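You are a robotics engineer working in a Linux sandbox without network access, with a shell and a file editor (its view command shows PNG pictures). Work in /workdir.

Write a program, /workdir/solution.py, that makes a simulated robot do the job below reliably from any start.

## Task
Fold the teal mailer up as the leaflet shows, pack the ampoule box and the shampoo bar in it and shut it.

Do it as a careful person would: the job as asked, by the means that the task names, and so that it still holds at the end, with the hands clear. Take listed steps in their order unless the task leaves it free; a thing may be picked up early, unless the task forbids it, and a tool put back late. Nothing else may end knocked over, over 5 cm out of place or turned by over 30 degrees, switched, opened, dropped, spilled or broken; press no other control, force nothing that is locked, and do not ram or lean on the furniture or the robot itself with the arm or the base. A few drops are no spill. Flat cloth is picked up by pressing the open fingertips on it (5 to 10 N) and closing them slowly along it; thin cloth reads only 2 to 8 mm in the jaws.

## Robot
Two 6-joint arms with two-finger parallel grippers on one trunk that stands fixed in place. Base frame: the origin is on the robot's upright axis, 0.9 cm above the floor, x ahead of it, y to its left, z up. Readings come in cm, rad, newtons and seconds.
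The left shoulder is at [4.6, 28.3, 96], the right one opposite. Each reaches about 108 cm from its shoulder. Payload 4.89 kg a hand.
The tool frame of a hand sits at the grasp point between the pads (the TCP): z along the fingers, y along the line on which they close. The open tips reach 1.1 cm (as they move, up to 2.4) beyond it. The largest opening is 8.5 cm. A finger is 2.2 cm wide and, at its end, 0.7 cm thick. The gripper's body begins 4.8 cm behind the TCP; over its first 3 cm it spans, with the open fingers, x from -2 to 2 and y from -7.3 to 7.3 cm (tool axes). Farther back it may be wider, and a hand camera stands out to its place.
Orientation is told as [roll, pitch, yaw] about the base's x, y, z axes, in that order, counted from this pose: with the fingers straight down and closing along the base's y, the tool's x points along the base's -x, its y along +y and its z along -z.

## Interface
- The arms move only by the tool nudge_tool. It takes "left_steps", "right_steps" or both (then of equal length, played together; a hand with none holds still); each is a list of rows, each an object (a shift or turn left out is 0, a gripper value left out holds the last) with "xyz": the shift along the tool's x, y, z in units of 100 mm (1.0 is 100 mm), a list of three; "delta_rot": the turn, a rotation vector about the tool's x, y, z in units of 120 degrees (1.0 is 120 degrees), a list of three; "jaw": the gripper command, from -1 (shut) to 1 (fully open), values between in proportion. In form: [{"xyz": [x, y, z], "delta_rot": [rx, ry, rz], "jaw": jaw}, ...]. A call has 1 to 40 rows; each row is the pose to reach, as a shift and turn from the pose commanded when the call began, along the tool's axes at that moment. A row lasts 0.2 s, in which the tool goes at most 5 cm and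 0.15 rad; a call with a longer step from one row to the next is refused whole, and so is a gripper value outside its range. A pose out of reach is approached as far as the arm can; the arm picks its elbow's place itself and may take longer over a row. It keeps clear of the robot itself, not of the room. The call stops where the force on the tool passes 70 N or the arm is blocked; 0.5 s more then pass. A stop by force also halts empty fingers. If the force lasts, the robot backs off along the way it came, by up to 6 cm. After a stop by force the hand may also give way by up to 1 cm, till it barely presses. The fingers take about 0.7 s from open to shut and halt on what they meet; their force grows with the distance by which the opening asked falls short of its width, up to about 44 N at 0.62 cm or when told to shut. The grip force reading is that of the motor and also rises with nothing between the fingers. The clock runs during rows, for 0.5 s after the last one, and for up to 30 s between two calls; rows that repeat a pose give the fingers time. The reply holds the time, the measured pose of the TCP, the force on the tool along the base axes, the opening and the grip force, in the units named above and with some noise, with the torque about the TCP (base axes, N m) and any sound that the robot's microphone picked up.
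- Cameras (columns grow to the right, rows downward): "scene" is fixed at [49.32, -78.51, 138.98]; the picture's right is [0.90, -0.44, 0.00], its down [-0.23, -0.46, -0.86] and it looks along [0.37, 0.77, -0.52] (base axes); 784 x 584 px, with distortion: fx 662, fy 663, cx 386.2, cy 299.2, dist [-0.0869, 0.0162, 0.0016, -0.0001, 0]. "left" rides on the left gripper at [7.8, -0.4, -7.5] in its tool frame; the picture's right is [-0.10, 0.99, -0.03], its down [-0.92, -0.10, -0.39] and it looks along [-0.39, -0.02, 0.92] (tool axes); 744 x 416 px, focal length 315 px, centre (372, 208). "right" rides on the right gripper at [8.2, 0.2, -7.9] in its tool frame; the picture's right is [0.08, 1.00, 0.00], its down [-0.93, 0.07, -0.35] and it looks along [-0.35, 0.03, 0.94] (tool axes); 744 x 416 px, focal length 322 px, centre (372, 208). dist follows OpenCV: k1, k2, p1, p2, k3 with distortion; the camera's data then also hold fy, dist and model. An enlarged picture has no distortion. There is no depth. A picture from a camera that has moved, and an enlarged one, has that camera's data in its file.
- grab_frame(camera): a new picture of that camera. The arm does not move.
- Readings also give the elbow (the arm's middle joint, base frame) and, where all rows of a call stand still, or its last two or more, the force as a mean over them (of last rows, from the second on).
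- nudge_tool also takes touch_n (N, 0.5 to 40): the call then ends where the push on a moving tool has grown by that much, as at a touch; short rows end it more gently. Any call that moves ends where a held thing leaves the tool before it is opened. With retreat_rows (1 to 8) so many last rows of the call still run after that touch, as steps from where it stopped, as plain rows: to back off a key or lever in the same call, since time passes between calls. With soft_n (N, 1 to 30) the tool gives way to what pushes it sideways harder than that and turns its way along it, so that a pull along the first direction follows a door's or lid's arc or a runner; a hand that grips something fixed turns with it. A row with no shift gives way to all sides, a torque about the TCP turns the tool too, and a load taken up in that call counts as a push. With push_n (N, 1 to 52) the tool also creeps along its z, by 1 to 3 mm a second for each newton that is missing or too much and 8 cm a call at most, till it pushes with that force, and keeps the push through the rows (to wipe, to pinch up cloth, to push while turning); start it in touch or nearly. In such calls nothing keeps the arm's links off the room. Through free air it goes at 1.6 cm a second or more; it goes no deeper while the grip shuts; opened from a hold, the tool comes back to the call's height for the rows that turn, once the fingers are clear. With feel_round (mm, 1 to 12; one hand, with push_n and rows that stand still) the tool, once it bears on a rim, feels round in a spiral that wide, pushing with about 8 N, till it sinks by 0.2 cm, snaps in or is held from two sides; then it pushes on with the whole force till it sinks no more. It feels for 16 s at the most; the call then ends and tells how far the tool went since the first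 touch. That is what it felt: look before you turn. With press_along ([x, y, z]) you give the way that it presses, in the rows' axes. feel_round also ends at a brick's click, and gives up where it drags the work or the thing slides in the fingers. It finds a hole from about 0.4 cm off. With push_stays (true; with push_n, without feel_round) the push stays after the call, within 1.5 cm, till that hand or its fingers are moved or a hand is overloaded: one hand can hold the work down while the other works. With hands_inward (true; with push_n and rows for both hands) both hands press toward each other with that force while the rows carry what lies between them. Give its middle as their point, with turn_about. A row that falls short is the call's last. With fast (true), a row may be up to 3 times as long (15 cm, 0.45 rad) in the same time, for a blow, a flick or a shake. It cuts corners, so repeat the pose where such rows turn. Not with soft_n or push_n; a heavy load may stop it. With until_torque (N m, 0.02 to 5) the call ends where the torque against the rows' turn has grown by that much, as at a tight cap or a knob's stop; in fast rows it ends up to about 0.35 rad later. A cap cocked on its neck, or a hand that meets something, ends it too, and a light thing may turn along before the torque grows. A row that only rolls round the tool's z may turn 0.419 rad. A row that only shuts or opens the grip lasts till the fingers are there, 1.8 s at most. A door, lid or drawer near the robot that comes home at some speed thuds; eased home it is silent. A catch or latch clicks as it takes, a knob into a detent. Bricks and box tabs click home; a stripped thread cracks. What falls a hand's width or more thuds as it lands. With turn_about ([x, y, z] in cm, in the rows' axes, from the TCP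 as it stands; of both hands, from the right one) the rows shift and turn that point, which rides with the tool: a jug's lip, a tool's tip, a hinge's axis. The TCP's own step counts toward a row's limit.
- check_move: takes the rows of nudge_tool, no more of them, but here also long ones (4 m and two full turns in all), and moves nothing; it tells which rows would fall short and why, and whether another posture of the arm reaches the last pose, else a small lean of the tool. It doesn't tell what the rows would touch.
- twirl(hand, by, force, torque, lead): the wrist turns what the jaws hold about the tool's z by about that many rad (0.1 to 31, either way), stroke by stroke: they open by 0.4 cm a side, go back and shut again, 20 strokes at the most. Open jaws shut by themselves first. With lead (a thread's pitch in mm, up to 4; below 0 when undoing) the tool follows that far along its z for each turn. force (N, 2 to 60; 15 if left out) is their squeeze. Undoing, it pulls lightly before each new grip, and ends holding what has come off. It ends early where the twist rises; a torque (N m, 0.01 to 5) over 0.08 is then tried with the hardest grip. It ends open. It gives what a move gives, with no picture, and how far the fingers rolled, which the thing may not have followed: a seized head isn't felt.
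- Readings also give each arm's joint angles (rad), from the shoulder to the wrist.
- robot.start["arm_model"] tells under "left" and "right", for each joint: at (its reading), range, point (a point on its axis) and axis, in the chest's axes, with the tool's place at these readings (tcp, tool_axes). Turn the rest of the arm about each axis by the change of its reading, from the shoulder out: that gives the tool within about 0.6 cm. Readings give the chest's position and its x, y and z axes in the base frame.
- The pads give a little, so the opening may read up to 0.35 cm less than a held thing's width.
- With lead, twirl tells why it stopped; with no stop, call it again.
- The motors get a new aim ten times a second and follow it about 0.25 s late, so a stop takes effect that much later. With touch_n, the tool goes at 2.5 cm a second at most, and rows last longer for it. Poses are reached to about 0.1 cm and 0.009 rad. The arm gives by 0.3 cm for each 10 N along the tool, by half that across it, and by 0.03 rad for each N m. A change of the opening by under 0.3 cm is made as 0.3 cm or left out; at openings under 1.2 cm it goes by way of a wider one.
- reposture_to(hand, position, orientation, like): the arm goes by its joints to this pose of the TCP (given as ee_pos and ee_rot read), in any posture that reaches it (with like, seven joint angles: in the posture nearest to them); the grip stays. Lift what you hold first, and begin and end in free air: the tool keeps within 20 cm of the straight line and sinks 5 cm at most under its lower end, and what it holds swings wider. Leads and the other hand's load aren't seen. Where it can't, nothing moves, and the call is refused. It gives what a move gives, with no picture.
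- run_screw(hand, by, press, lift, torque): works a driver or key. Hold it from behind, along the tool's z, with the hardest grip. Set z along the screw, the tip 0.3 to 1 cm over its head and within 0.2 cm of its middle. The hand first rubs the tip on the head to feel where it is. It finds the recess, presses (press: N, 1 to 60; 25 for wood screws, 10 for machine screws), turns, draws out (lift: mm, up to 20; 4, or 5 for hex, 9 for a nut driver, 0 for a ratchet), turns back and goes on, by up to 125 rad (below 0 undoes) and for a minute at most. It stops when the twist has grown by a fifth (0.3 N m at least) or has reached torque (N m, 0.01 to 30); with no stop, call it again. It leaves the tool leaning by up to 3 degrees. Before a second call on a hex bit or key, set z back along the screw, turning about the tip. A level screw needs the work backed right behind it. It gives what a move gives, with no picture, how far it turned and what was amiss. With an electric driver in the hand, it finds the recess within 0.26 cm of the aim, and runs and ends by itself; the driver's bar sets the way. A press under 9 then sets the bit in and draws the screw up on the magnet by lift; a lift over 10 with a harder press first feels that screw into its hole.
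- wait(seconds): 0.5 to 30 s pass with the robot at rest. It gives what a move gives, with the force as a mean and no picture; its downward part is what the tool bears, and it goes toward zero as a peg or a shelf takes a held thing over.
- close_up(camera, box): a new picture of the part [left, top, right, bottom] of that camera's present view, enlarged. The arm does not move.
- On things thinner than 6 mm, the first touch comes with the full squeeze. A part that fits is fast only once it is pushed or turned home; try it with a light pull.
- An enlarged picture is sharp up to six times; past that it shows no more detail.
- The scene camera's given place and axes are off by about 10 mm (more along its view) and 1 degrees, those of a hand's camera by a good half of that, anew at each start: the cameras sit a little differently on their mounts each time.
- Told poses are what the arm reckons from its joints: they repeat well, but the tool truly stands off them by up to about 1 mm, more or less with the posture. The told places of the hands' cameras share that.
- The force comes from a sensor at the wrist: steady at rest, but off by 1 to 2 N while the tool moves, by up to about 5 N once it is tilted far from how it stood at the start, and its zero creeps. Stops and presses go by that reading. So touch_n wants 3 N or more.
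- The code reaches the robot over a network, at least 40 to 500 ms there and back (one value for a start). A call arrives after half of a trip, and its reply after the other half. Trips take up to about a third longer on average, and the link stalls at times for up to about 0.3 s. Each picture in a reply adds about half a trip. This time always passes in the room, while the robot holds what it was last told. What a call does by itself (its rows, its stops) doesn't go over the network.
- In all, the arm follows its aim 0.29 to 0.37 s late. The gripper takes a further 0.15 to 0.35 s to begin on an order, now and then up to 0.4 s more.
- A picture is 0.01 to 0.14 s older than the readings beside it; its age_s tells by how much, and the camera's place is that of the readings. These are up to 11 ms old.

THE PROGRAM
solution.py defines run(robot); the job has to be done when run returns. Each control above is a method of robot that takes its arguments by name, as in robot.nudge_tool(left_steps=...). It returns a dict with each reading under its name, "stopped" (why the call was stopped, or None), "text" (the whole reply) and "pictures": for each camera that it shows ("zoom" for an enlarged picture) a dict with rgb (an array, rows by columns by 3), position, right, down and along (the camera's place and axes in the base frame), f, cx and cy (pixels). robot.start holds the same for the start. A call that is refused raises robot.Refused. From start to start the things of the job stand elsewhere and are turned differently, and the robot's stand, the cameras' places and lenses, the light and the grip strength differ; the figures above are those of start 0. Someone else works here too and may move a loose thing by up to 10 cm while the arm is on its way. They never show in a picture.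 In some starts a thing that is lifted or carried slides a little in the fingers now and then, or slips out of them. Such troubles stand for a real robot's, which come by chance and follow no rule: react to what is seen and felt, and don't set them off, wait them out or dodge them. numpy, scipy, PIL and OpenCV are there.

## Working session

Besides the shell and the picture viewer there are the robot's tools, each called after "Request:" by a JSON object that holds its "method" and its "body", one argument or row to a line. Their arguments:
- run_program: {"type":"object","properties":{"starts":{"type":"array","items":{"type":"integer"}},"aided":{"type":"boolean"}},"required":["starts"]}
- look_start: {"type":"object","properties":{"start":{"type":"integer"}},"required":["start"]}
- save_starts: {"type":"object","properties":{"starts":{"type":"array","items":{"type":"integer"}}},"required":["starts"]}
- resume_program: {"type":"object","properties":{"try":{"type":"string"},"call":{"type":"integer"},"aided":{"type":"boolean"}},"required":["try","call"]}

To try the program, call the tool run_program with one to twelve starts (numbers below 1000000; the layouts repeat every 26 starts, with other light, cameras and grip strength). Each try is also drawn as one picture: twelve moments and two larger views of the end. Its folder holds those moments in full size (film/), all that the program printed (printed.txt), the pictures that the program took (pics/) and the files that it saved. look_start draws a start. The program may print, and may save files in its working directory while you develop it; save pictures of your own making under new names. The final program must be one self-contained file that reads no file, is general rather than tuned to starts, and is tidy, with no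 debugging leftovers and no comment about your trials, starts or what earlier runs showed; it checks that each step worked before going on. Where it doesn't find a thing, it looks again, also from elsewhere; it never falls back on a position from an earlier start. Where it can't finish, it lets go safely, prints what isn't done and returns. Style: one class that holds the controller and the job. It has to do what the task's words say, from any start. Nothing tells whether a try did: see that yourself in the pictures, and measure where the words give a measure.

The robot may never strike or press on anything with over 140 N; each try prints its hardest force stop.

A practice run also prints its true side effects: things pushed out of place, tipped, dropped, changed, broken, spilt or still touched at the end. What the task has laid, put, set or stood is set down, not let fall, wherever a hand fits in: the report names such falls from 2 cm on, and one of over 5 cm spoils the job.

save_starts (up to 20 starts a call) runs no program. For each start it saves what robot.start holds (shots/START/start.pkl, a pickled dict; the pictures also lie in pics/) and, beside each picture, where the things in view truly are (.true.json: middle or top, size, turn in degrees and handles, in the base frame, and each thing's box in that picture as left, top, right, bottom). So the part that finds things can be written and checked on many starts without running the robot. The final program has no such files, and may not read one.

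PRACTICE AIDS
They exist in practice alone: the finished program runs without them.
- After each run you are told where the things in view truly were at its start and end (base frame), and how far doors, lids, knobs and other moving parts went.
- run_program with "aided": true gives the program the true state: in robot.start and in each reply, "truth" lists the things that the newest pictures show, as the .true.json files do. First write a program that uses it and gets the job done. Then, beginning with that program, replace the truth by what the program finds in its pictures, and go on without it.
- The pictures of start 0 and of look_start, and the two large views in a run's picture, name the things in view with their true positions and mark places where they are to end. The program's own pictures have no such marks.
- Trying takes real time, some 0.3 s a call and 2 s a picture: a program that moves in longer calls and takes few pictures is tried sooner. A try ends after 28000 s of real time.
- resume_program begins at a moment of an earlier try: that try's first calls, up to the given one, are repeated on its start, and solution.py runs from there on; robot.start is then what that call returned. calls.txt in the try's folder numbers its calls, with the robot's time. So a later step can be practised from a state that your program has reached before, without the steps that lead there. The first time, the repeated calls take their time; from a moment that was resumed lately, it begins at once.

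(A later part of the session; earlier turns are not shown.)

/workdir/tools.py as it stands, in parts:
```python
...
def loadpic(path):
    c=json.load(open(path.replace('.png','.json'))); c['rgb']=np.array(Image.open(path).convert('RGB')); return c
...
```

Request:
{"method": "run_program", "body": {
  "starts": [114,115,116,117,118,119,120,122,129,137]
}}

```text
start 114: the program ran to its end; ended at 1112 s after 583 calls; force stops 0; side effects: none; picture: runs/074_start114/film.png
truly, at the start (base frame, cm): teal mailer middle [77.3, 39.5, 77.5], turned -74.0 degrees; ampoule box middle [96.1, 12.4, 79.1], turned -130.0 degrees; teal mailer inside top [77.7, 39.6, 77.6], turned -74.0 degrees; shampoo bar middle [86.0, 0.4, 79.2], turned 9.0 degrees; teal mailer left front ear middle [65.8, 49.1, 77.5], turned to -0.0 degrees (shut 90.0, open 0.0); teal mailer front wall middle [69.0, 37.2, 77.5], turned to 0.0 degrees (shut 90.0, open 0.0); teal mailer left outer wall middle [73.7, 52.6, 77.5], turned to -0.0 degrees (shut 90.0, open 0.0); teal mailer left wall top middle [72.7, 56.1, 77.5], turned to 0.0 degrees (shut 90.0, open 0.0); teal mailer left inner wall middle [71.8, 59.5, 77.5], turned to 0.0 degrees (shut 90.0, open 0.0); teal mailer left back ear middle [82.2, 53.6, 77.5], turned to 0.0 degrees (shut 90.0, open 0.0); teal mailer right front ear middle [72.4, 25.4, 77.5], turned to -0.0 degrees (shut 90.0, open 0.0); teal mailer back wall middle [85.7, 41.9, 77.5], turned to -0.0 degrees (shut 90.0, open 0.0); teal mailer right outer wall middle [80.9, 26.5, 77.5], turned to -0.0 degrees (shut 90.0, open 0.0); teal mailer left lid wing middle [90.7, 55.2, 77.5], turned to 0.0 degrees (shut 90.0, open 0.0); teal mailer right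 wall top middle [81.9, 23.0, 77.5], turned to 0.0 degrees (shut 90.0, open 0.0); teal mailer right back ear middle [88.8, 30.0, 77.5], turned to 0.0 degrees (shut 90.0, open 0.0)
truly, at the end (base frame, cm): teal mailer middle [76.8, 31.1, 77.5], turned -97.0 degrees; ampoule box middle [76.9, 31.0, 78.6], turned 84.0 degrees; teal mailer inside top [77.2, 31.0, 77.6], turned -97.0 degrees; shampoo bar middle [76.9, 31.2, 80.7], turned -97.0 degrees; teal mailer right wall top middle [75.6, 21.2, 84.0], turned to 93.5 degrees (shut 90.0, open 0.0); teal mailer left wall top middle [78.0, 40.9, 84.0], turned to 93.6 degrees (shut 90.0, open 0.0); teal mailer right outer wall middle [75.5, 20.9, 80.8], turned to 89.6 degrees (shut 90.0, open 0.0); teal mailer left outer wall middle [78.1, 41.2, 80.8], turned to 89.6 degrees (shut 90.0, open 0.0); teal mailer right front ear middle [72.6, 21.6, 80.7], turned to 89.5 degrees (shut 90.0, open 0.0); teal mailer left front ear middle [75.0, 41.3, 80.7], turned to 89.5 degrees (shut 90.0, open 0.0); teal mailer right lid wing middle [75.8, 22.0, 81.4], turned to 89.1 degrees (shut 90.0, open 0.0); teal mailer right inner wall middle [75.6, 21.6, 80.8], turned to 85.8 degrees (shut 90.0, open 0.0); teal mailer left inner wall middle [78.0, 40.5, 80.8], turned to 85.7 degrees (shut 90.0, open 0.0); teal mailer left lid wing middle [78.1, 40.0, 81.4], turned to 92.3 degrees (shut 90.0, open 0.0); kit board middle [89.4, 7.2, 77.7], turned -79.0 degrees; teal mailer lid middle [76.8, 31.1, 83.8], turned to 91.2 degrees (shut 90.0, open 0.0)
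truly, parts that move: teal mailer left front ear turns from 90 (shut) to 0 (open) degrees: -0 at the start, -24 to 156.1 on the way, 89.5 at the end; teal mailer front wall turns from 90 (shut) to 0 (open) degrees: 0 at the start, 0 to 145.2 on the way, 89.2 at the end; teal mailer left outer wall turns from 90 (shut) to 0 (open) degrees: -0 at the start, -0.1 to 90.4 on the way, 89.6 at the end; teal mailer left wall top turns from 90 (shut) to 0 (open) degrees: 0 at the start, 0 to 94.9 on the way, 93.6 at the end; teal mailer left inner wall turns from 90 (shut) to 0 (open) degrees: 0 at the start, 0 to 113.1 on the way, 85.7 at the end; teal mailer left back ear turns from 90 (shut) to 0 (open) degrees: 0 at the start, -17.9 to 157.6 on the way, 89.5 at the end; teal mailer right front ear turns from 90 (shut) to 0 (open) degrees: -0 at the start, -24 to 156.1 on the way, 89.5 at the end; teal mailer back wall turns from 90 (shut) to 0 (open) degrees: -0 at the start, -0 to 145.1 on the way, 91.1 at the end
The mailer is folded, packed and shut.

start 115: the program ran to its end; ended at 1152 s after 546 calls; force stops 0; side effects: none; picture: runs/074_start115/film.png
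truly, at the start (base frame, cm): teal mailer middle [73.1, 8.4, 78.9], turned -75.0 degrees; ampoule box middle [88.5, -35.1, 80.2], turned -61.0 degrees; teal mailer inside top [73.4, 8.5, 79.0], turned -75.0 degrees; shampoo bar middle [77.8, -37.5, 80.7], turned -38.0 degrees; teal mailer left front ear middle [62.0, 17.6, 78.9], turned to -0.0 degrees (shut 90.0, open 0.0); teal mailer front wall middle [65.0, 6.2, 78.9], turned to -0.0 degrees (shut 90.0, open 0.0); teal mailer left outer wall middle [69.7, 20.9, 78.9], turned to -0.0 degrees (shut 90.0, open 0.0); teal mailer left wall top middle [68.8, 24.3, 78.9], turned to 0.0 degrees (shut 90.0, open 0.0); kit board middle [79.4, -29.1, 79.1], turned -57.0 degrees; teal mailer left inner wall middle [67.9, 27.7, 78.9], turned to 0.0 degrees (shut 90.0, open 0.0); teal mailer right front ear middle [68.1, -5.1, 78.9], turned to -0.0 degrees (shut 90.0, open 0.0); teal mailer left back ear middle [78.0, 21.8, 78.9], turned to 0.0 degrees (shut 90.0, open 0.0); teal mailer back wall middle [81.2, 10.6, 78.9], turned to -0.0 degrees (shut 90.0, open 0.0); teal mailer right outer wall middle [76.4, -4.2, 78.9], turned to -0.0 degrees (shut 90.0, open 0.0); rubber stamp middle [91.6, -48.0, 82.6], turned -93.0 degrees; teal mailer right wall top middle [77.4, -7.6, 78.9], turned to 0.0 degrees (shut 90.0, open 0.0)
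truly, at the end (base frame, cm): teal mailer middle [70.1, 8.8, 78.9], turned -91.0 degrees; ampoule box middle [70.3, 8.9, 80.0], turned 88.0 degrees; teal mailer inside top [70.5, 8.8, 79.0], turned -91.0 degrees; shampoo bar middle [70.3, 8.7, 82.1], turned 89.0 degrees; teal mailer left wall top middle [70.3, 18.3, 85.3], turned to 91.7 degrees (shut 90.0, open 0.0); teal mailer right wall top middle [70.0, -0.6, 85.3], turned to 93.0 degrees (shut 90.0, open 0.0); teal mailer left outer wall middle [70.3, 18.6, 82.1], turned to 89.6 degrees (shut 90.0, open 0.0); teal mailer left front ear middle [67.4, 18.3, 82.0], turned to 89.5 degrees (shut 90.0, open 0.0); teal mailer right outer wall middle [70.0, -0.9, 82.1], turned to 89.6 degrees (shut 90.0, open 0.0); teal mailer left inner wall middle [70.3, 17.9, 82.1], turned to 87.6 degrees (shut 90.0, open 0.0); teal mailer left lid wing middle [70.5, 17.3, 82.7], turned to 93.9 degrees (shut 90.0, open 0.0); teal mailer right lid wing middle [70.2, 0.2, 82.7], turned to 89.1 degrees (shut 90.0, open 0.0); teal mailer right inner wall middle [70.0, -0.2, 82.1], turned to 86.3 degrees (shut 90.0, open 0.0); kit board middle [79.4, -29.1, 79.1], turned -57.0 degrees; teal mailer lid middle [70.2, 8.8, 85.1], turned to 91.3 degrees (shut 90.0, open 0.0); teal mailer front wall middle [64.9, 8.9, 82.0], turned to 89.3 degrees (shut 90.0, open 0.0)
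truly, parts that move: teal mailer left front ear turns from 90 (shut) to 0 (open) degrees: -0 at the start, -24 to 155.6 on the way, 89.5 at the end; teal mailer front wall turns from 90 (shut) to 0 (open) degrees: -0 at the start, -0 to 145.1 on the way, 89.3 at the end; teal mailer left outer wall turns from 90 (shut) to 0 (open) degrees: -0 at the start, -0.1 to 90.4 on the way, 89.6 at the end; teal mailer left wall top turns from 90 (shut) to 0 (open) degrees: 0 at the start, -1.6 to 93.1 on the way, 91.7 at the end; teal mailer left inner wall turns from 90 (shut) to 0 (open) degrees: 0 at the start, 0 to 139.9 on the way, 87.6 at the end; teal mailer right front ear turns from 90 (shut) to 0 (open) degrees: -0 at the start, -24 to 153.4 on the way, 89.5 at the end; teal mailer left back ear turns from 90 (shut) to 0 (open) degrees: 0 at the start, -18.2 to 155.7 on the way, 89.5 at the end; teal mailer back wall turns from 90 (shut) to 0 (open) degrees: -0 at the start, -0 to 144.9 on the way, 91.1 at the end
The mailer is folded, packed and shut.

start 116: the program ran to its end; ended at 1288 s after 668 calls; force stops 0; side effects: none; picture: runs/074_start116/film.png
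truly, at the start (base frame, cm): teal mailer middle [65.0, 41.5, 77.8], turned -38.0 degrees; ampoule box middle [89.8, -1.4, 79.4], turned 17.0 degrees; teal mailer inside top [65.2, 41.8, 77.9], turned -38.0 degrees; shampoo bar middle [76.3, 0.9, 79.5], turned -85.0 degrees; teal mailer left front ear middle [50.1, 41.6, 77.8], turned to -0.0 degrees (shut 90.0, open 0.0); teal mailer left outer wall middle [54.4, 49.7, 77.8], turned to 0.0 degrees (shut 90.0, open 0.0); teal mailer front wall middle [59.4, 34.3, 77.8], turned to 0.0 degrees (shut 90.0, open 0.0); teal mailer left wall top middle [51.2, 52.1, 77.8], turned to -0.0 degrees (shut 90.0, open 0.0); teal mailer left inner wall middle [48.1, 54.5, 77.8], turned to -0.0 degrees (shut 90.0, open 0.0); teal mailer left back ear middle [61.1, 55.9, 77.8], turned to 0.0 degrees (shut 90.0, open 0.0); teal mailer back wall middle [70.6, 48.8, 77.8], turned to -0.0 degrees (shut 90.0, open 0.0); teal mailer right front ear middle [68.8, 27.1, 77.8], turned to -0.0 degrees (shut 90.0, open 0.0); teal mailer right outer wall middle [75.6, 33.3, 77.8], turned to 0.0 degrees (shut 90.0, open 0.0); teal mailer left lid wing middle [67.1, 62.8, 77.8], turned to 0.0 degrees (shut 90.0, open 0.0); teal mailer right back ear middle [79.8, 41.4, 77.8], turned to 0.1 degrees (shut 90.0, open 0.0); teal mailer right wall top middle [78.7, 30.9, 77.8], turned to -0.0 degrees (shut 90.0, open 0.0)
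truly, at the end (base frame, cm): teal mailer middle [63.8, 27.5, 77.8], turned -82.0 degrees; ampoule box middle [63.8, 27.7, 78.9], turned 97.0 degrees; teal mailer inside top [64.2, 27.6, 77.9], turned -82.0 degrees; shampoo bar middle [64.0, 27.5, 81.0], turned 99.0 degrees; teal mailer right wall top middle [65.2, 18.2, 85.1], turned to 92.6 degrees (shut 90.0, open 0.0); teal mailer left wall top middle [62.4, 36.8, 85.1], turned to 93.4 degrees (shut 90.0, open 0.0); teal mailer right outer wall middle [65.2, 17.9, 81.5], turned to 89.6 degrees (shut 90.0, open 0.0); teal mailer left outer wall middle [62.4, 37.1, 81.5], turned to 89.6 degrees (shut 90.0, open 0.0); teal mailer left front ear middle [59.4, 36.3, 81.3], turned to 89.5 degrees (shut 90.0, open 0.0); teal mailer right lid wing middle [65.2, 19.1, 82.1], turned to 90.5 degrees (shut 90.0, open 0.0); teal mailer right inner wall middle [65.1, 18.6, 81.5], turned to 86.9 degrees (shut 90.0, open 0.0); teal mailer left lid wing middle [62.7, 35.9, 82.2], turned to 92.5 degrees (shut 90.0, open 0.0); teal mailer left inner wall middle [62.5, 36.4, 81.5], turned to 86.0 degrees (shut 90.0, open 0.0); kit board middle [82.0, 3.9, 78.0], turned -85.0 degrees; teal mailer lid middle [63.8, 27.5, 84.9], turned to 91.3 degrees (shut 90.0, open 0.0); teal mailer front wall middle [58.3, 26.7, 81.4], turned to 89.3 degrees (shut 90.0, open 0.0)
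truly, parts that move: teal mailer left front ear turns from 90 (shut) to 0 (open) degrees: -0 at the start, -27.9 to 156.8 on the way, 89.5 at the end; teal mailer left outer wall turns from 90 (shut) to 0 (open) degrees: 0 at the start, -0.1 to 90.4 on the way, 89.6 at the end; teal mailer front wall turns from 90 (shut) to 0 (open) degrees: 0 at the start, 0 to 147.1 on the way, 89.3 at the end; teal mailer left wall top turns from 90 (shut) to 0 (open) degrees: -0 at the start, -0 to 99.1 on the way, 93.4 at the end; teal mailer left inner wall turns from 90 (shut) to 0 (open) degrees: -0 at the start, -0 to 112.4 on the way, 86 at the end; teal mailer left back ear turns from 90 (shut) to 0 (open) degrees: 0 at the start, -17.5 to 157.4 on the way, 89.5 at the end; teal mailer back wall turns from 90 (shut) to 0 (open) degrees: -0 at the start, -0.1 to 144.3 on the way, 91 at the end; teal mailer right front ear turns from 90 (shut) to 0 (open) degrees: -0 at the start, -27.9 to 159.5 on the way, 89.6 at the end
Trying to crease the tuck flap: the card isn't between the fingers
Trying to crease the tuck flap: the card isn't between the fingers
The mailer is folded, packed and shut.

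start 117: the program ran to its end; ended at 1083 s after 529 calls; force stops 0; side effects: none; picture: runs/074_start117/film.png
truly, at the start (base frame, cm): teal mailer middle [71.2, 17.1, 77.8], turned -79.0 degrees; ampoule box middle [90.2, -18.3, 79.5], turned 27.0 degrees; teal mailer inside top [71.6, 17.2, 77.9], turned -79.0 degrees; shampoo bar middle [73.0, -10.2, 79.5], turned 159.0 degrees; teal mailer left inner wall middle [67.7, 35.8, 77.8], turned to 0.0 degrees (shut 90.0, open 0.0); teal mailer left wall top middle [68.3, 32.4, 77.8], turned to 0.0 degrees (shut 90.0, open 0.0); teal mailer left outer wall middle [69.0, 28.9, 77.8], turned to -0.0 degrees (shut 90.0, open 0.0); teal mailer left front ear middle [60.4, 26.2, 77.8], turned to -0.0 degrees (shut 90.0, open 0.0); teal mailer left back ear middle [78.0, 29.6, 77.8], turned to 0.0 degrees (shut 90.0, open 0.0); teal mailer left lid wing middle [87.0, 30.3, 77.8], turned to 0.0 degrees (shut 90.0, open 0.0); teal mailer front wall middle [62.3, 15.4, 77.8], turned to 0.0 degrees (shut 90.0, open 0.0); teal mailer back wall middle [80.2, 18.8, 77.8], turned to -0.0 degrees (shut 90.0, open 0.0); teal mailer lid middle [88.9, 20.5, 77.8], turned to -0.0 degrees (shut 90.0, open 0.0); teal mailer right outer wall middle [73.4, 5.4, 77.8], turned to -0.0 degrees (shut 90.0, open 0.0); teal mailer right front ear middle [64.4, 4.7, 77.8], turned to -0.0 degrees (shut 90.0, open 0.0); teal mailer right back ear middle [82.0, 8.0, 77.8], turned to 0.0 degrees (shut 90.0, open 0.0)
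truly, at the end (base frame, cm): teal mailer middle [68.5, 17.7, 77.8], turned -92.0 degrees; ampoule box middle [68.8, 17.7, 79.0], turned 88.0 degrees; teal mailer inside top [69.0, 17.7, 77.9], turned -92.0 degrees; shampoo bar middle [68.8, 17.6, 81.2], turned -92.0 degrees; teal mailer left wall top middle [68.8, 26.1, 84.2], turned to 93.8 degrees (shut 90.0, open 0.0); teal mailer right wall top middle [68.2, 9.3, 84.2], turned to 92.7 degrees (shut 90.0, open 0.0); teal mailer left outer wall middle [68.8, 26.4, 81.0], turned to 89.6 degrees (shut 90.0, open 0.0); teal mailer right outer wall middle [68.2, 8.9, 81.0], turned to 89.6 degrees (shut 90.0, open 0.0); teal mailer left front ear middle [65.5, 26.2, 80.9], turned to 89.5 degrees (shut 90.0, open 0.0); teal mailer left lid wing middle [69.0, 25.3, 81.6], turned to 89.1 degrees (shut 90.0, open 0.0); teal mailer left inner wall middle [68.8, 25.7, 81.0], turned to 85.5 degrees (shut 90.0, open 0.0); teal mailer right lid wing middle [68.4, 10.0, 81.6], turned to 89.1 degrees (shut 90.0, open 0.0); teal mailer right inner wall middle [68.2, 9.7, 81.0], turned to 86.7 degrees (shut 90.0, open 0.0); teal mailer lid middle [68.5, 17.7, 84.0], turned to 91.1 degrees (shut 90.0, open 0.0); kit board middle [81.5, -15.0, 78.0], turned -79.0 degrees; teal mailer front wall middle [62.6, 17.9, 81.0], turned to 89.3 degrees (shut 90.0, open 0.0)
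truly, parts that move: teal mailer left inner wall turns from 90 (shut) to 0 (open) degrees: 0 at the start, 0 to 109.5 on the way, 85.5 at the end; teal mailer left wall top turns from 90 (shut) to 0 (open) degrees: 0 at the start, 0 to 98.9 on the way, 93.8 at the end; teal mailer left outer wall turns from 90 (shut) to 0 (open) degrees: -0 at the start, -0.1 to 90.4 on the way, 89.6 at the end; teal mailer left front ear turns from 90 (shut) to 0 (open) degrees: -0 at the start, -25.7 to 156.4 on the way, 89.5 at the end; teal mailer left back ear turns from 90 (shut) to 0 (open) degrees: 0 at the start, -19.3 to 156.3 on the way, 89.5 at the end; teal mailer left lid wing turns from 90 (shut) to 0 (open) degrees: 0 at the start, 0 to 150.5 on the way, 89.1 at the end; teal mailer front wall turns from 90 (shut) to 0 (open) degrees: 0 at the start, 0 to 145.7 on the way, 89.3 at the end; teal mailer back wall turns from 90 (shut) to 0 (open) degrees: -0 at the start, -0 to 145.2 on the way, 91.1 at the end
The mailer is folded, packed and shut.

start 118: the program ran to its end; ended at 958 s after 487 calls; force stops 0; side effects: none; picture: runs/074_start118/film.png
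truly, at the start (base frame, cm): teal mailer middle [70.7, 11.9, 77.5], turned -75.0 degrees; ampoule box middle [85.0, -14.3, 79.1], turned -134.0 degrees; teal mailer inside top [71.1, 12.0, 77.7], turned -75.0 degrees; shampoo bar middle [66.3, -16.6, 79.2], turned -2.0 degrees; teal mailer left inner wall middle [65.5, 31.1, 77.5], turned to 0.0 degrees (shut 90.0, open 0.0); teal mailer left wall top middle [66.5, 27.5, 77.5], turned to 0.0 degrees (shut 90.0, open 0.0); teal mailer left front ear middle [59.6, 20.1, 77.5], turned to -0.0 degrees (shut 90.0, open 0.0); teal mailer left outer wall middle [67.5, 23.8, 77.5], turned to -0.0 degrees (shut 90.0, open 0.0); teal mailer left back ear middle [76.2, 24.7, 77.5], turned to 0.0 degrees (shut 90.0, open 0.0); teal mailer front wall middle [62.3, 9.6, 77.5], turned to 0.0 degrees (shut 90.0, open 0.0); teal mailer right front ear middle [65.2, -0.8, 77.5], turned to -0.0 degrees (shut 90.0, open 0.0); teal mailer back wall middle [79.2, 14.2, 77.5], turned to -0.0 degrees (shut 90.0, open 0.0); kit board middle [76.0, -21.8, 77.8], turned -78.0 degrees; teal mailer left lid wing middle [84.8, 26.4, 77.5], turned to 0.0 degrees (shut 90.0, open 0.0); teal mailer right inner wall middle [75.9, -7.3, 77.5], turned to 0.0 degrees (shut 90.0, open 0.0); teal mailer right wall top middle [75.0, -3.6, 77.5], turned to 0.0 degrees (shut 90.0, open 0.0)
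truly, at the end (base frame, cm): teal mailer middle [66.4, 16.3, 77.5], turned -83.0 degrees; ampoule box middle [66.3, 16.4, 78.7], turned -83.0 degrees; teal mailer inside top [66.8, 16.3, 77.7], turned -83.0 degrees; shampoo bar middle [66.7, 16.3, 80.8], turned -84.0 degrees; teal mailer right wall top middle [67.4, 7.8, 84.5], turned to 92.9 degrees (shut 90.0, open 0.0); teal mailer left wall top middle [65.4, 24.7, 84.5], turned to 93.3 degrees (shut 90.0, open 0.0); teal mailer right outer wall middle [67.4, 7.5, 81.0], turned to 89.6 degrees (shut 90.0, open 0.0); teal mailer left outer wall middle [65.3, 25.1, 81.0], turned to 89.6 degrees (shut 90.0, open 0.0); teal mailer right front ear middle [64.4, 7.5, 80.9], turned to 89.6 degrees (shut 90.0, open 0.0); teal mailer left front ear middle [62.4, 24.4, 80.9], turned to 89.5 degrees (shut 90.0, open 0.0); teal mailer right lid wing middle [67.4, 8.6, 81.7], turned to 90.0 degrees (shut 90.0, open 0.0); teal mailer right inner wall middle [67.3, 8.2, 81.0], turned to 86.5 degrees (shut 90.0, open 0.0); teal mailer left inner wall middle [65.4, 24.4, 81.0], turned to 86.1 degrees (shut 90.0, open 0.0); teal mailer left lid wing middle [65.7, 23.8, 81.7], turned to 94.2 degrees (shut 90.0, open 0.0); kit board middle [76.0, -21.8, 77.8], turned -78.0 degrees; teal mailer lid middle [66.4, 16.3, 84.3], turned to 91.3 degrees (shut 90.0, open 0.0)
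truly, parts that move: teal mailer left inner wall turns from 90 (shut) to 0 (open) degrees: 0 at the start, 0 to 128.7 on the way, 86.1 at the end; teal mailer left wall top turns from 90 (shut) to 0 (open) degrees: 0 at the start, 0 to 94.7 on the way, 93.3 at the end; teal mailer left front ear turns from 90 (shut) to 0 (open) degrees: -0 at the start, -25.8 to 157.1 on the way, 89.5 at the end; teal mailer left outer wall turns from 90 (shut) to 0 (open) degrees: -0 at the start, -0.1 to 90.4 on the way, 89.6 at the end; teal mailer left back ear turns from 90 (shut) to 0 (open) degrees: 0 at the start, -18.6 to 156.1 on the way, 89.5 at the end; teal mailer front wall turns from 90 (shut) to 0 (open) degrees: 0 at the start, 0 to 145.8 on the way, 89.3 at the end; teal mailer right front ear turns from 90 (shut) to 0 (open) degrees: -0 at the start, -25.8 to 156.6 on the way, 89.6 at the end; teal mailer back wall turns from 90 (shut) to 0 (open) degrees: -0 at the start, -0 to 144.8 on the way, 91.1 at the end
The mailer is folded, packed and shut.

start 119: the program ran to its end; ended at 1057 s after 541 calls; force stops 0; side effects: none; picture: runs/074_start119/film.png
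truly, at the start (base frame, cm): teal mailer middle [71.3, 20.6, 77.8], turned -104.0 degrees; ampoule box middle [87.5, -22.0, 79.4], turned -57.0 degrees; teal mailer inside top [71.8, 20.5, 77.9], turned -104.0 degrees; shampoo bar middle [73.7, -12.4, 79.4], turned 168.0 degrees; teal mailer left front ear middle [65.5, 34.7, 77.8], turned to -0.0 degrees (shut 90.0, open 0.0); teal mailer front wall middle [62.4, 22.8, 77.8], turned to 0.0 degrees (shut 90.0, open 0.0); teal mailer left outer wall middle [74.6, 33.5, 77.8], turned to -0.0 degrees (shut 90.0, open 0.0); teal mailer left wall top middle [75.4, 37.0, 77.8], turned to 0.0 degrees (shut 90.0, open 0.0); teal mailer left inner wall middle [76.3, 40.4, 77.8], turned to 0.0 degrees (shut 90.0, open 0.0); teal mailer right front ear middle [59.6, 10.8, 77.8], turned to -0.0 degrees (shut 90.0, open 0.0); teal mailer left back ear middle [83.1, 30.4, 77.8], turned to 0.0 degrees (shut 90.0, open 0.0); teal mailer back wall middle [80.3, 18.3, 77.8], turned to -0.0 degrees (shut 90.0, open 0.0); teal mailer right outer wall middle [68.1, 7.6, 77.8], turned to -0.0 degrees (shut 90.0, open 0.0); teal mailer right wall top middle [67.2, 4.1, 77.8], turned to 0.0 degrees (shut 90.0, open 0.0); teal mailer right back ear middle [77.1, 6.4, 77.8], turned to 0.0 degrees (shut 90.0, open 0.0); teal mailer left lid wing middle [91.7, 27.2, 77.8], turned to 0.0 degrees (shut 90.0, open 0.0)
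truly, at the end (base frame, cm): teal mailer middle [68.0, 24.7, 77.8], turned -94.0 degrees; ampoule box middle [68.1, 24.6, 79.0], turned 87.0 degrees; teal mailer inside top [68.5, 24.7, 77.9], turned -94.0 degrees; shampoo bar middle [68.1, 24.8, 81.0], turned 87.0 degrees; teal mailer left wall top middle [68.7, 34.5, 84.2], turned to 93.8 degrees (shut 90.0, open 0.0); teal mailer right wall top middle [67.4, 15.0, 84.2], turned to 93.8 degrees (shut 90.0, open 0.0); teal mailer left outer wall middle [68.7, 34.8, 81.0], turned to 89.6 degrees (shut 90.0, open 0.0); teal mailer left front ear middle [65.3, 34.7, 80.9], turned to 89.5 degrees (shut 90.0, open 0.0); teal mailer right outer wall middle [67.4, 14.7, 81.0], turned to 89.6 degrees (shut 90.0, open 0.0); teal mailer left lid wing middle [68.8, 33.7, 81.7], turned to 89.1 degrees (shut 90.0, open 0.0); teal mailer left inner wall middle [68.7, 34.1, 81.0], turned to 85.6 degrees (shut 90.0, open 0.0); teal mailer right lid wing middle [67.6, 15.8, 81.7], turned to 89.1 degrees (shut 90.0, open 0.0); teal mailer right inner wall middle [67.4, 15.4, 81.0], turned to 85.6 degrees (shut 90.0, open 0.0); teal mailer lid middle [68.1, 24.7, 84.0], turned to 91.1 degrees (shut 90.0, open 0.0); teal mailer front wall middle [62.1, 25.1, 81.0], turned to 89.2 degrees (shut 90.0, open 0.0); kit board middle [78.1, -17.7, 78.0], turned -83.0 degrees
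truly, parts that move: teal mailer left front ear turns from 90 (shut) to 0 (open) degrees: -0 at the start, -27.8 to 158 on the way, 89.5 at the end; teal mailer front wall turns from 90 (shut) to 0 (open) degrees: 0 at the start, 0 to 146.4 on the way, 89.2 at the end; teal mailer left outer wall turns from 90 (shut) to 0 (open) degrees: -0 at the start, -0.1 to 90.4 on the way, 89.6 at the end; teal mailer left wall top turns from 90 (shut) to 0 (open) degrees: 0 at the start, 0 to 99.2 on the way, 93.8 at the end; teal mailer left inner wall turns from 90 (shut) to 0 (open) degrees: 0 at the start, 0 to 105.3 on the way, 85.6 at the end; teal mailer right front ear turns from 90 (shut) to 0 (open) degrees: -0 at the start, -27.8 to 156.7 on the way, 89.5 at the end; teal mailer left back ear turns from 90 (shut) to 0 (open) degrees: 0 at the start, -19 to 156.9 on the way, 89.5 at the end; teal mailer back wall turns from 90 (shut) to 0 (open) degrees: -0 at the start, -0 to 145.4 on the way, 91.1 at the end
The mailer is folded, packed and shut.

start 120: the program ran to its end; ended at 1076 s after 561 calls; force stops 0; side effects: none; picture: runs/074_start120/film.png
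truly, at the start (base frame, cm): teal mailer middle [75.7, 0.5, 77.7], turned -65.0 degrees; ampoule box middle [83.1, -44.7, 79.3], turned 160.0 degrees; teal mailer inside top [76.1, 0.7, 77.8], turned -65.0 degrees; shampoo bar middle [70.0, -34.4, 79.3], turned -175.0 degrees; teal mailer left inner wall middle [66.7, 19.5, 77.7], turned to 0.0 degrees (shut 90.0, open 0.0); teal mailer left wall top middle [68.4, 16.1, 77.7], turned to -0.0 degrees (shut 90.0, open 0.0); teal mailer left front ear middle [62.2, 7.5, 77.7], turned to -0.0 degrees (shut 90.0, open 0.0); teal mailer left outer wall middle [70.0, 12.6, 77.7], turned to -0.0 degrees (shut 90.0, open 0.0); rubber stamp middle [82.7, -53.7, 81.4], turned -84.0 degrees; kit board middle [78.5, -37.1, 77.9], turned -105.0 degrees; teal mailer left back ear middle [78.9, 15.5, 77.7], turned to 0.0 degrees (shut 90.0, open 0.0); teal mailer front wall middle [67.2, -3.5, 77.7], turned to 0.0 degrees (shut 90.0, open 0.0); teal mailer back wall middle [84.3, 4.6, 77.7], turned to -0.0 degrees (shut 90.0, open 0.0); teal mailer left lid wing middle [87.7, 18.8, 77.7], turned to 0.0 degrees (shut 90.0, open 0.0); block of goods-in forms middle [87.3, -67.9, 78.0], turned -99.0 degrees; teal mailer right front ear middle [72.6, -14.4, 77.7], turned to -0.0 degrees (shut 90.0, open 0.0)
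truly, at the end (base frame, cm): teal mailer middle [73.0, 10.0, 77.7], turned -95.0 degrees; ampoule box middle [73.2, 9.8, 78.8], turned 85.0 degrees; teal mailer inside top [73.5, 10.0, 77.8], turned -95.0 degrees; shampoo bar middle [73.2, 9.7, 80.9], turned -94.0 degrees; teal mailer left wall top middle [73.8, 19.5, 84.7], turned to 93.1 degrees (shut 90.0, open 0.0); teal mailer right wall top middle [72.3, 0.5, 84.7], turned to 92.9 degrees (shut 90.0, open 0.0); teal mailer left outer wall middle [73.8, 19.8, 81.2], turned to 89.6 degrees (shut 90.0, open 0.0); teal mailer left front ear middle [70.5, 19.8, 81.0], turned to 89.5 degrees (shut 90.0, open 0.0); teal mailer right outer wall middle [72.2, 0.2, 81.2], turned to 89.6 degrees (shut 90.0, open 0.0); teal mailer left lid wing middle [73.9, 18.7, 81.8], turned to 89.4 degrees (shut 90.0, open 0.0); teal mailer left inner wall middle [73.8, 19.1, 81.2], turned to 86.3 degrees (shut 90.0, open 0.0); teal mailer right lid wing middle [72.5, 1.4, 81.8], turned to 90.6 degrees (shut 90.0, open 0.0); teal mailer right inner wall middle [72.3, 0.9, 81.2], turned to 86.5 degrees (shut 90.0, open 0.0); teal mailer lid middle [73.1, 10.0, 84.5], turned to 91.1 degrees (shut 90.0, open 0.0); teal mailer front wall middle [67.1, 10.5, 81.1], turned to 89.3 degrees (shut 90.0, open 0.0); teal mailer back wall middle [78.9, 9.5, 81.2], turned to 91.1 degrees (shut 90.0, open 0.0)
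truly, parts that move: teal mailer left inner wall turns from 90 (shut) to 0 (open) degrees: 0 at the start, 0 to 107.1 on the way, 86.3 at the end; teal mailer left wall top turns from 90 (shut) to 0 (open) degrees: -0 at the start, -0 to 99.1 on the way, 93.1 at the end; teal mailer left front ear turns from 90 (shut) to 0 (open) degrees: -0 at the start, -24.5 to 155.9 on the way, 89.5 at the end; teal mailer left outer wall turns from 90 (shut) to 0 (open) degrees: -0 at the start, -0.1 to 90.4 on the way, 89.6 at the end; teal mailer left back ear turns from 90 (shut) to 0 (open) degrees: 0 at the start, -18.1 to 157.6 on the way, 89.5 at the end; teal mailer front wall turns from 90 (shut) to 0 (open) degrees: 0 at the start, 0 to 145.4 on the way, 89.3 at the end; teal mailer back wall turns from 90 (shut) to 0 (open) degrees: -0 at the start, -0 to 144.2 on the way, 91.1 at the end; teal mailer left lid wing turns from 90 (shut) to 0 (open) degrees: 0 at the start, 0 to 154.4 on the way, 89.4 at the end
Trying to pack the ampoule box: the right hand was stopped on its way
The mailer is folded, packed and shut.

start 122: the program ran to its end; ended at 1091 s after 557 calls; force stops 0; side effects: none; picture: runs/074_start122/film.png
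truly, at the start (base frame, cm): teal mailer middle [76.7, 28.2, 78.5], turned -84.0 degrees; ampoule box middle [97.7, -13.6, 79.8], turned -21.0 degrees; teal mailer inside top [77.1, 28.2, 78.6], turned -84.0 degrees; shampoo bar middle [86.4, 1.1, 80.1], turned 69.0 degrees; teal mailer front wall middle [67.8, 27.2, 78.5], turned to 0.0 degrees (shut 90.0, open 0.0); teal mailer left front ear middle [66.6, 39.0, 78.5], turned to -0.0 degrees (shut 90.0, open 0.0); teal mailer right front ear middle [69.2, 15.4, 78.5], turned to -0.0 degrees (shut 90.0, open 0.0); teal mailer left outer wall middle [75.2, 41.1, 78.5], turned to -0.0 degrees (shut 90.0, open 0.0); teal mailer left wall top middle [74.8, 44.6, 78.5], turned to 0.0 degrees (shut 90.0, open 0.0); teal mailer left inner wall middle [74.4, 48.2, 78.5], turned to 0.0 degrees (shut 90.0, open 0.0); teal mailer right inner wall middle [78.9, 8.2, 78.5], turned to 0.0 degrees (shut 90.0, open 0.0); teal mailer right outer wall middle [78.1, 15.3, 78.5], turned to -0.0 degrees (shut 90.0, open 0.0); teal mailer right wall top middle [78.5, 11.7, 78.5], turned to 0.0 degrees (shut 90.0, open 0.0); teal mailer back wall middle [85.6, 29.2, 78.5], turned to -0.0 degrees (shut 90.0, open 0.0); teal mailer left back ear middle [84.1, 40.9, 78.5], turned to 0.0 degrees (shut 90.0, open 0.0)
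truly, at the end (base frame, cm): teal mailer middle [72.4, 18.0, 78.5], turned -83.0 degrees; ampoule box middle [72.4, 17.9, 79.6], turned 97.0 degrees; teal mailer inside top [72.8, 18.0, 78.6], turned -83.0 degrees; shampoo bar middle [72.5, 18.0, 81.6], turned 97.0 degrees; teal mailer left wall top middle [71.2, 27.3, 85.0], turned to 93.3 degrees (shut 90.0, open 0.0); teal mailer right wall top middle [73.5, 8.7, 85.0], turned to 93.5 degrees (shut 90.0, open 0.0); teal mailer left outer wall middle [71.1, 27.6, 81.8], turned to 89.6 degrees (shut 90.0, open 0.0); teal mailer left front ear middle [68.0, 26.9, 81.6], turned to 89.5 degrees (shut 90.0, open 0.0); teal mailer right outer wall middle [73.6, 8.4, 81.8], turned to 89.6 degrees (shut 90.0, open 0.0); teal mailer right front ear middle [70.3, 8.3, 81.6], turned to 89.5 degrees (shut 90.0, open 0.0); teal mailer left lid wing middle [71.5, 26.5, 82.4], turned to 89.9 degrees (shut 90.0, open 0.0); teal mailer left inner wall middle [71.2, 26.9, 81.8], turned to 86.0 degrees (shut 90.0, open 0.0); teal mailer right lid wing middle [73.6, 9.5, 82.4], turned to 89.1 degrees (shut 90.0, open 0.0); teal mailer right inner wall middle [73.5, 9.1, 81.8], turned to 85.9 degrees (shut 90.0, open 0.0); kit board middle [91.1, -6.3, 78.7], turned -75.0 degrees; teal mailer lid middle [72.4, 18.0, 84.8], turned to 91.1 degrees (shut 90.0, open 0.0)
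truly, parts that move: teal mailer front wall turns from 90 (shut) to 0 (open) degrees: 0 at the start, 0 to 145.5 on the way, 89.2 at the end; teal mailer left front ear turns from 90 (shut) to 0 (open) degrees: -0 at the start, -25.2 to 156.1 on the way, 89.5 at the end; teal mailer right front ear turns from 90 (shut) to 0 (open) degrees: -0 at the start, -25.2 to 158.8 on the way, 89.5 at the end; teal mailer left outer wall turns from 90 (shut) to 0 (open) degrees: -0 at the start, -0.1 to 90.4 on the way, 89.6 at the end; teal mailer left wall top turns from 90 (shut) to 0 (open) degrees: 0 at the start, 0 to 94.9 on the way, 93.3 at the end; teal mailer left inner wall turns from 90 (shut) to 0 (open) degrees: 0 at the start, 0 to 126.4 on the way, 86 at the end; teal mailer right inner wall turns from 90 (shut) to 0 (open) degrees: 0 at the start, 0 to 107.4 on the way, 85.9 at the end; teal mailer right outer wall turns from 90 (shut) to 0 (open) degrees: -0 at the start, -0.1 to 90.5 on the way, 89.6 at the end
The mailer is folded, packed and shut.

start 129: the program ran to its end; ended at 1374 s after 642 calls; force stops 0; side effects: none; picture: runs/074_start129/film.png
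truly, at the start (base frame, cm): teal mailer middle [77.8, 43.6, 78.9], turned -66.0 degrees; ampoule box middle [93.5, 13.4, 80.6], turned -73.0 degrees; teal mailer inside top [78.2, 43.8, 79.1], turned -66.0 degrees; shampoo bar middle [81.5, 4.3, 80.7], turned 148.0 degrees; teal mailer left front ear middle [64.7, 51.1, 78.9], turned to -0.0 degrees (shut 90.0, open 0.0); teal mailer left inner wall middle [69.7, 62.0, 78.9], turned to 0.0 degrees (shut 90.0, open 0.0); teal mailer left wall top middle [71.1, 58.8, 78.9], turned to 0.0 degrees (shut 90.0, open 0.0); teal mailer left outer wall middle [72.5, 55.6, 78.9], turned to -0.0 degrees (shut 90.0, open 0.0); teal mailer front wall middle [69.5, 40.0, 78.9], turned to 0.0 degrees (shut 90.0, open 0.0); teal mailer left back ear middle [81.0, 58.3, 78.9], turned to 0.0 degrees (shut 90.0, open 0.0)
truly, at the end (base frame, cm): teal mailer middle [75.9, 32.7, 78.9], turned -105.0 degrees; ampoule box middle [76.1, 32.7, 80.1], turned 75.0 degrees; teal mailer inside top [76.3, 32.6, 79.1], turned -105.0 degrees; shampoo bar middle [76.0, 32.5, 82.4], turned 75.0 degrees; teal mailer left wall top middle [78.4, 42.0, 85.2], turned to 91.5 degrees (shut 90.0, open 0.0); teal mailer right wall top middle [73.5, 23.4, 85.2], turned to 93.1 degrees (shut 90.0, open 0.0); teal mailer left outer wall middle [78.5, 42.3, 82.1], turned to 89.6 degrees (shut 90.0, open 0.0); teal mailer right outer wall middle [73.4, 23.1, 82.1], turned to 89.6 degrees (shut 90.0, open 0.0); teal mailer left front ear middle [75.2, 42.8, 82.0], turned to 89.5 degrees (shut 90.0, open 0.0); teal mailer right front ear middle [70.2, 24.2, 82.0], turned to 89.5 degrees (shut 90.0, open 0.0); teal mailer right lid wing middle [73.8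, 24.1, 82.7], turned to 89.0 degrees (shut 90.0, open 0.0); teal mailer left inner wall middle [78.3, 41.6, 82.1], turned to 87.8 degrees (shut 90.0, open 0.0); teal mailer right inner wall middle [73.5, 23.8, 82.1], turned to 86.2 degrees (shut 90.0, open 0.0); teal mailer left lid wing middle [78.3, 41.0, 82.7], turned to 92.7 degrees (shut 90.0, open 0.0); kit board middle [85.0, 9.8, 79.1], turned -60.0 degrees; teal mailer lid middle [75.9, 32.7, 85.0], turned to 91.0 degrees (shut 90.0, open 0.0)
truly, parts that move: teal mailer left front ear turns from 90 (shut) to 0 (open) degrees: -0 at the start, -25.1 to 155.8 on the way, 89.5 at the end; teal mailer left inner wall turns from 90 (shut) to 0 (open) degrees: 0 at the start, 0 to 109.5 on the way, 87.8 at the end; teal mailer left wall top turns from 90 (shut) to 0 (open) degrees: 0 at the start, 0 to 98.9 on the way, 91.5 at the end; teal mailer left outer wall turns from 90 (shut) to 0 (open) degrees: -0 at the start, -0.1 to 90.5 on the way, 89.6 at the end; teal mailer front wall turns from 90 (shut) to 0 (open) degrees: 0 at the start, 0 to 145.4 on the way, 89.2 at the end; teal mailer left back ear turns from 90 (shut) to 0 (open) degrees: 0 at the start, -18.2 to 157.9 on the way, 89.5 at the end; teal mailer back wall turns from 90 (shut) to 0 (open) degrees: -0 at the start, -0.2 to 144.9 on the way, 91.1 at the end; teal mailer lid turns from 90 (shut) to 0 (open) degrees: -0 at the start, -57.5 to 91.1 on the way, 91 at the end
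Trying to pack the shampoo bar: it isn't between the fingers
The mailer is folded, packed and shut.

start 137: the program ran to its end; ended at 1161 s after 609 calls; force stops 0; side effects: none; picture: runs/074_start137/film.png
truly, at the start (base frame, cm): teal mailer middle [79.1, 30.5, 77.6], turned -61.0 degrees; ampoule box middle [96.6, 6.4, 79.2], turned -110.0 degrees; teal mailer inside top [79.5, 30.7, 77.8], turned -61.0 degrees; shampoo bar middle [84.7, 2.0, 79.3], turned 42.0 degrees; teal mailer left front ear middle [65.6, 36.4, 77.6], turned to -0.0 degrees (shut 90.0, open 0.0); teal mailer left wall top middle [70.8, 45.4, 77.6], turned to 0.0 degrees (shut 90.0, open 0.0); teal mailer left outer wall middle [72.7, 42.0, 77.6], turned to -0.0 degrees (shut 90.0, open 0.0); teal mailer left inner wall middle [69.0, 48.8, 77.6], turned to 0.0 degrees (shut 90.0, open 0.0); teal mailer front wall middle [71.2, 26.1, 77.6], turned to 0.0 degrees (shut 90.0, open 0.0); teal mailer left back ear middle [81.2, 45.1, 77.6], turned to 0.0 degrees (shut 90.0, open 0.0); teal mailer back wall middle [87.1, 34.9, 77.6], turned to -0.0 degrees (shut 90.0, open 0.0); teal mailer right front ear middle [77.0, 15.8, 77.6], turned to -0.0 degrees (shut 90.0, open 0.0); teal mailer left lid wing middle [89.5, 49.0, 77.6], turned to 0.0 degrees (shut 90.0, open 0.0); teal mailer right outer wall middle [85.6, 18.9, 77.6], turned to -0.0 degrees (shut 90.0, open 0.0); teal mailer lid middle [94.9, 39.2, 77.6], turned to -0.0 degrees (shut 90.0, open 0.0); teal mailer right back ear middle [92.7, 24.5, 77.6], turned to 0.0 degrees (shut 90.0, open 0.0)
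truly, at the end (base frame, cm): teal mailer middle [79.1, 24.6, 77.6], turned -102.0 degrees; ampoule box middle [79.1, 24.4, 78.7], turned 79.0 degrees; teal mailer inside top [79.5, 24.5, 77.8], turned -102.0 degrees; shampoo bar middle [79.2, 24.6, 80.6], turned 79.0 degrees; teal mailer left wall top middle [81.0, 33.7, 84.7], turned to 93.6 degrees (shut 90.0, open 0.0); teal mailer right wall top middle [77.2, 15.4, 84.7], turned to 93.8 degrees (shut 90.0, open 0.0); teal mailer left outer wall middle [81.1, 34.0, 81.2], turned to 89.6 degrees (shut 90.0, open 0.0); teal mailer left front ear middle [78.0, 34.3, 81.1], turned to 89.5 degrees (shut 90.0, open 0.0); teal mailer right outer wall middle [77.2, 15.1, 81.2], turned to 89.6 degrees (shut 90.0, open 0.0); teal mailer right front ear middle [74.2, 16.1, 81.1], turned to 89.5 degrees (shut 90.0, open 0.0); teal mailer left inner wall middle [80.9, 33.3, 81.2], turned to 85.8 degrees (shut 90.0, open 0.0); teal mailer left lid wing middle [81.0, 32.7, 81.9], turned to 93.8 degrees (shut 90.0, open 0.0); teal mailer right lid wing middle [77.6, 16.2, 81.9], turned to 91.3 degrees (shut 90.0, open 0.0); teal mailer right inner wall middle [77.3, 15.8, 81.2], turned to 85.6 degrees (shut 90.0, open 0.0); kit board middle [90.1, -1.6, 77.9], turned -68.0 degrees; teal mailer lid middle [79.1, 24.6, 84.5], turned to 91.2 degrees (shut 90.0, open 0.0)
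truly, parts that move: teal mailer left front ear turns from 90 (shut) to 0 (open) degrees: -0 at the start, -25 to 155.4 on the way, 89.5 at the end; teal mailer left wall top turns from 90 (shut) to 0 (open) degrees: 0 at the start, 0 to 99.1 on the way, 93.6 at the end; teal mailer left outer wall turns from 90 (shut) to 0 (open) degrees: -0 at the start, -0.1 to 90.4 on the way, 89.6 at the end; teal mailer left inner wall turns from 90 (shut) to 0 (open) degrees: 0 at the start, 0 to 109.1 on the way, 85.8 at the end; teal mailer front wall turns from 90 (shut) to 0 (open) degrees: 0 at the start, 0 to 145.6 on the way, 89.3 at the end; teal mailer left back ear turns from 90 (shut) to 0 (open) degrees: 0 at the start, -18.6 to 155.9 on the way, 89.5 at the end; teal mailer back wall turns from 90 (shut) to 0 (open) degrees: -0 at the start, -0 to 144.8 on the way, 91.1 at the end; teal mailer right front ear turns from 90 (shut) to 0 (open) degrees: -0 at the start, -25 to 158.7 on the way, 89.5 at the end
The mailer is folded, packed and shut.
```

```bash
cd /workdir && cmp solution.py old/final_v4.py && echo "solution.py = final_v4"
cat > t_end.py <<'E'
import glob,json,cv2,numpy as np
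ends={114:(76.8,31.1,77.5),115:(70.1,8.8,78.9),116:(63.8,27.5,77.8),117:(68.5,17.7,77.8),118:(66.4,16.3,77.5),119:(68.0,24.7,77.8),120:(73.0,10.0,77.7),122:(72.4,18.0,78.5),129:(75.9,32.7,78.9),137:(79.1,24.6,77.6)}
tiles=[]
for s,p in ends.items():
    for cam in ('scene','left'):
        f=max(glob.glob(f'runs/074_start{s}/pics/*_{cam}.png'),key=lambda p:int(p.split('/')[-1].split('_')[0]))
        im=cv2.imread(f)
        import tools
        try: c=tools.loadpic(f); c['position']
        except Exception: c=tools.loadpic(f'runs/074_start{s}/pics/000_{cam}.png')
        d=np.array(p)+[0,0,3.5]-np.array(c['position']); z=d@c['along']; u=c['cx']+c['f']*(d@c['right'])/z; v=c['cy']+c['f']*(d@c['down'])/z; k=c['f']*17/z
        t=cv2.resize(cv2.getRectSubPix(im,(int(2*k),int(1.5*k)),(float(u),float(v))),(360,270),interpolation=cv2.INTER_CUBIC)
        t=(255*(t/255)**.7).astype(np.uint8); cv2.putText(t,f'{s} {cam}',(4,16),0,.55,(0,255,255),2); tiles.append(t)
cv2.imwrite('view/ends074.png',np.vstack([np.hstack(tiles[i:i+4]) for i in range(0,20,4)]))
E
python3 t_end.py
```

```text
solution.py = final_v4
```

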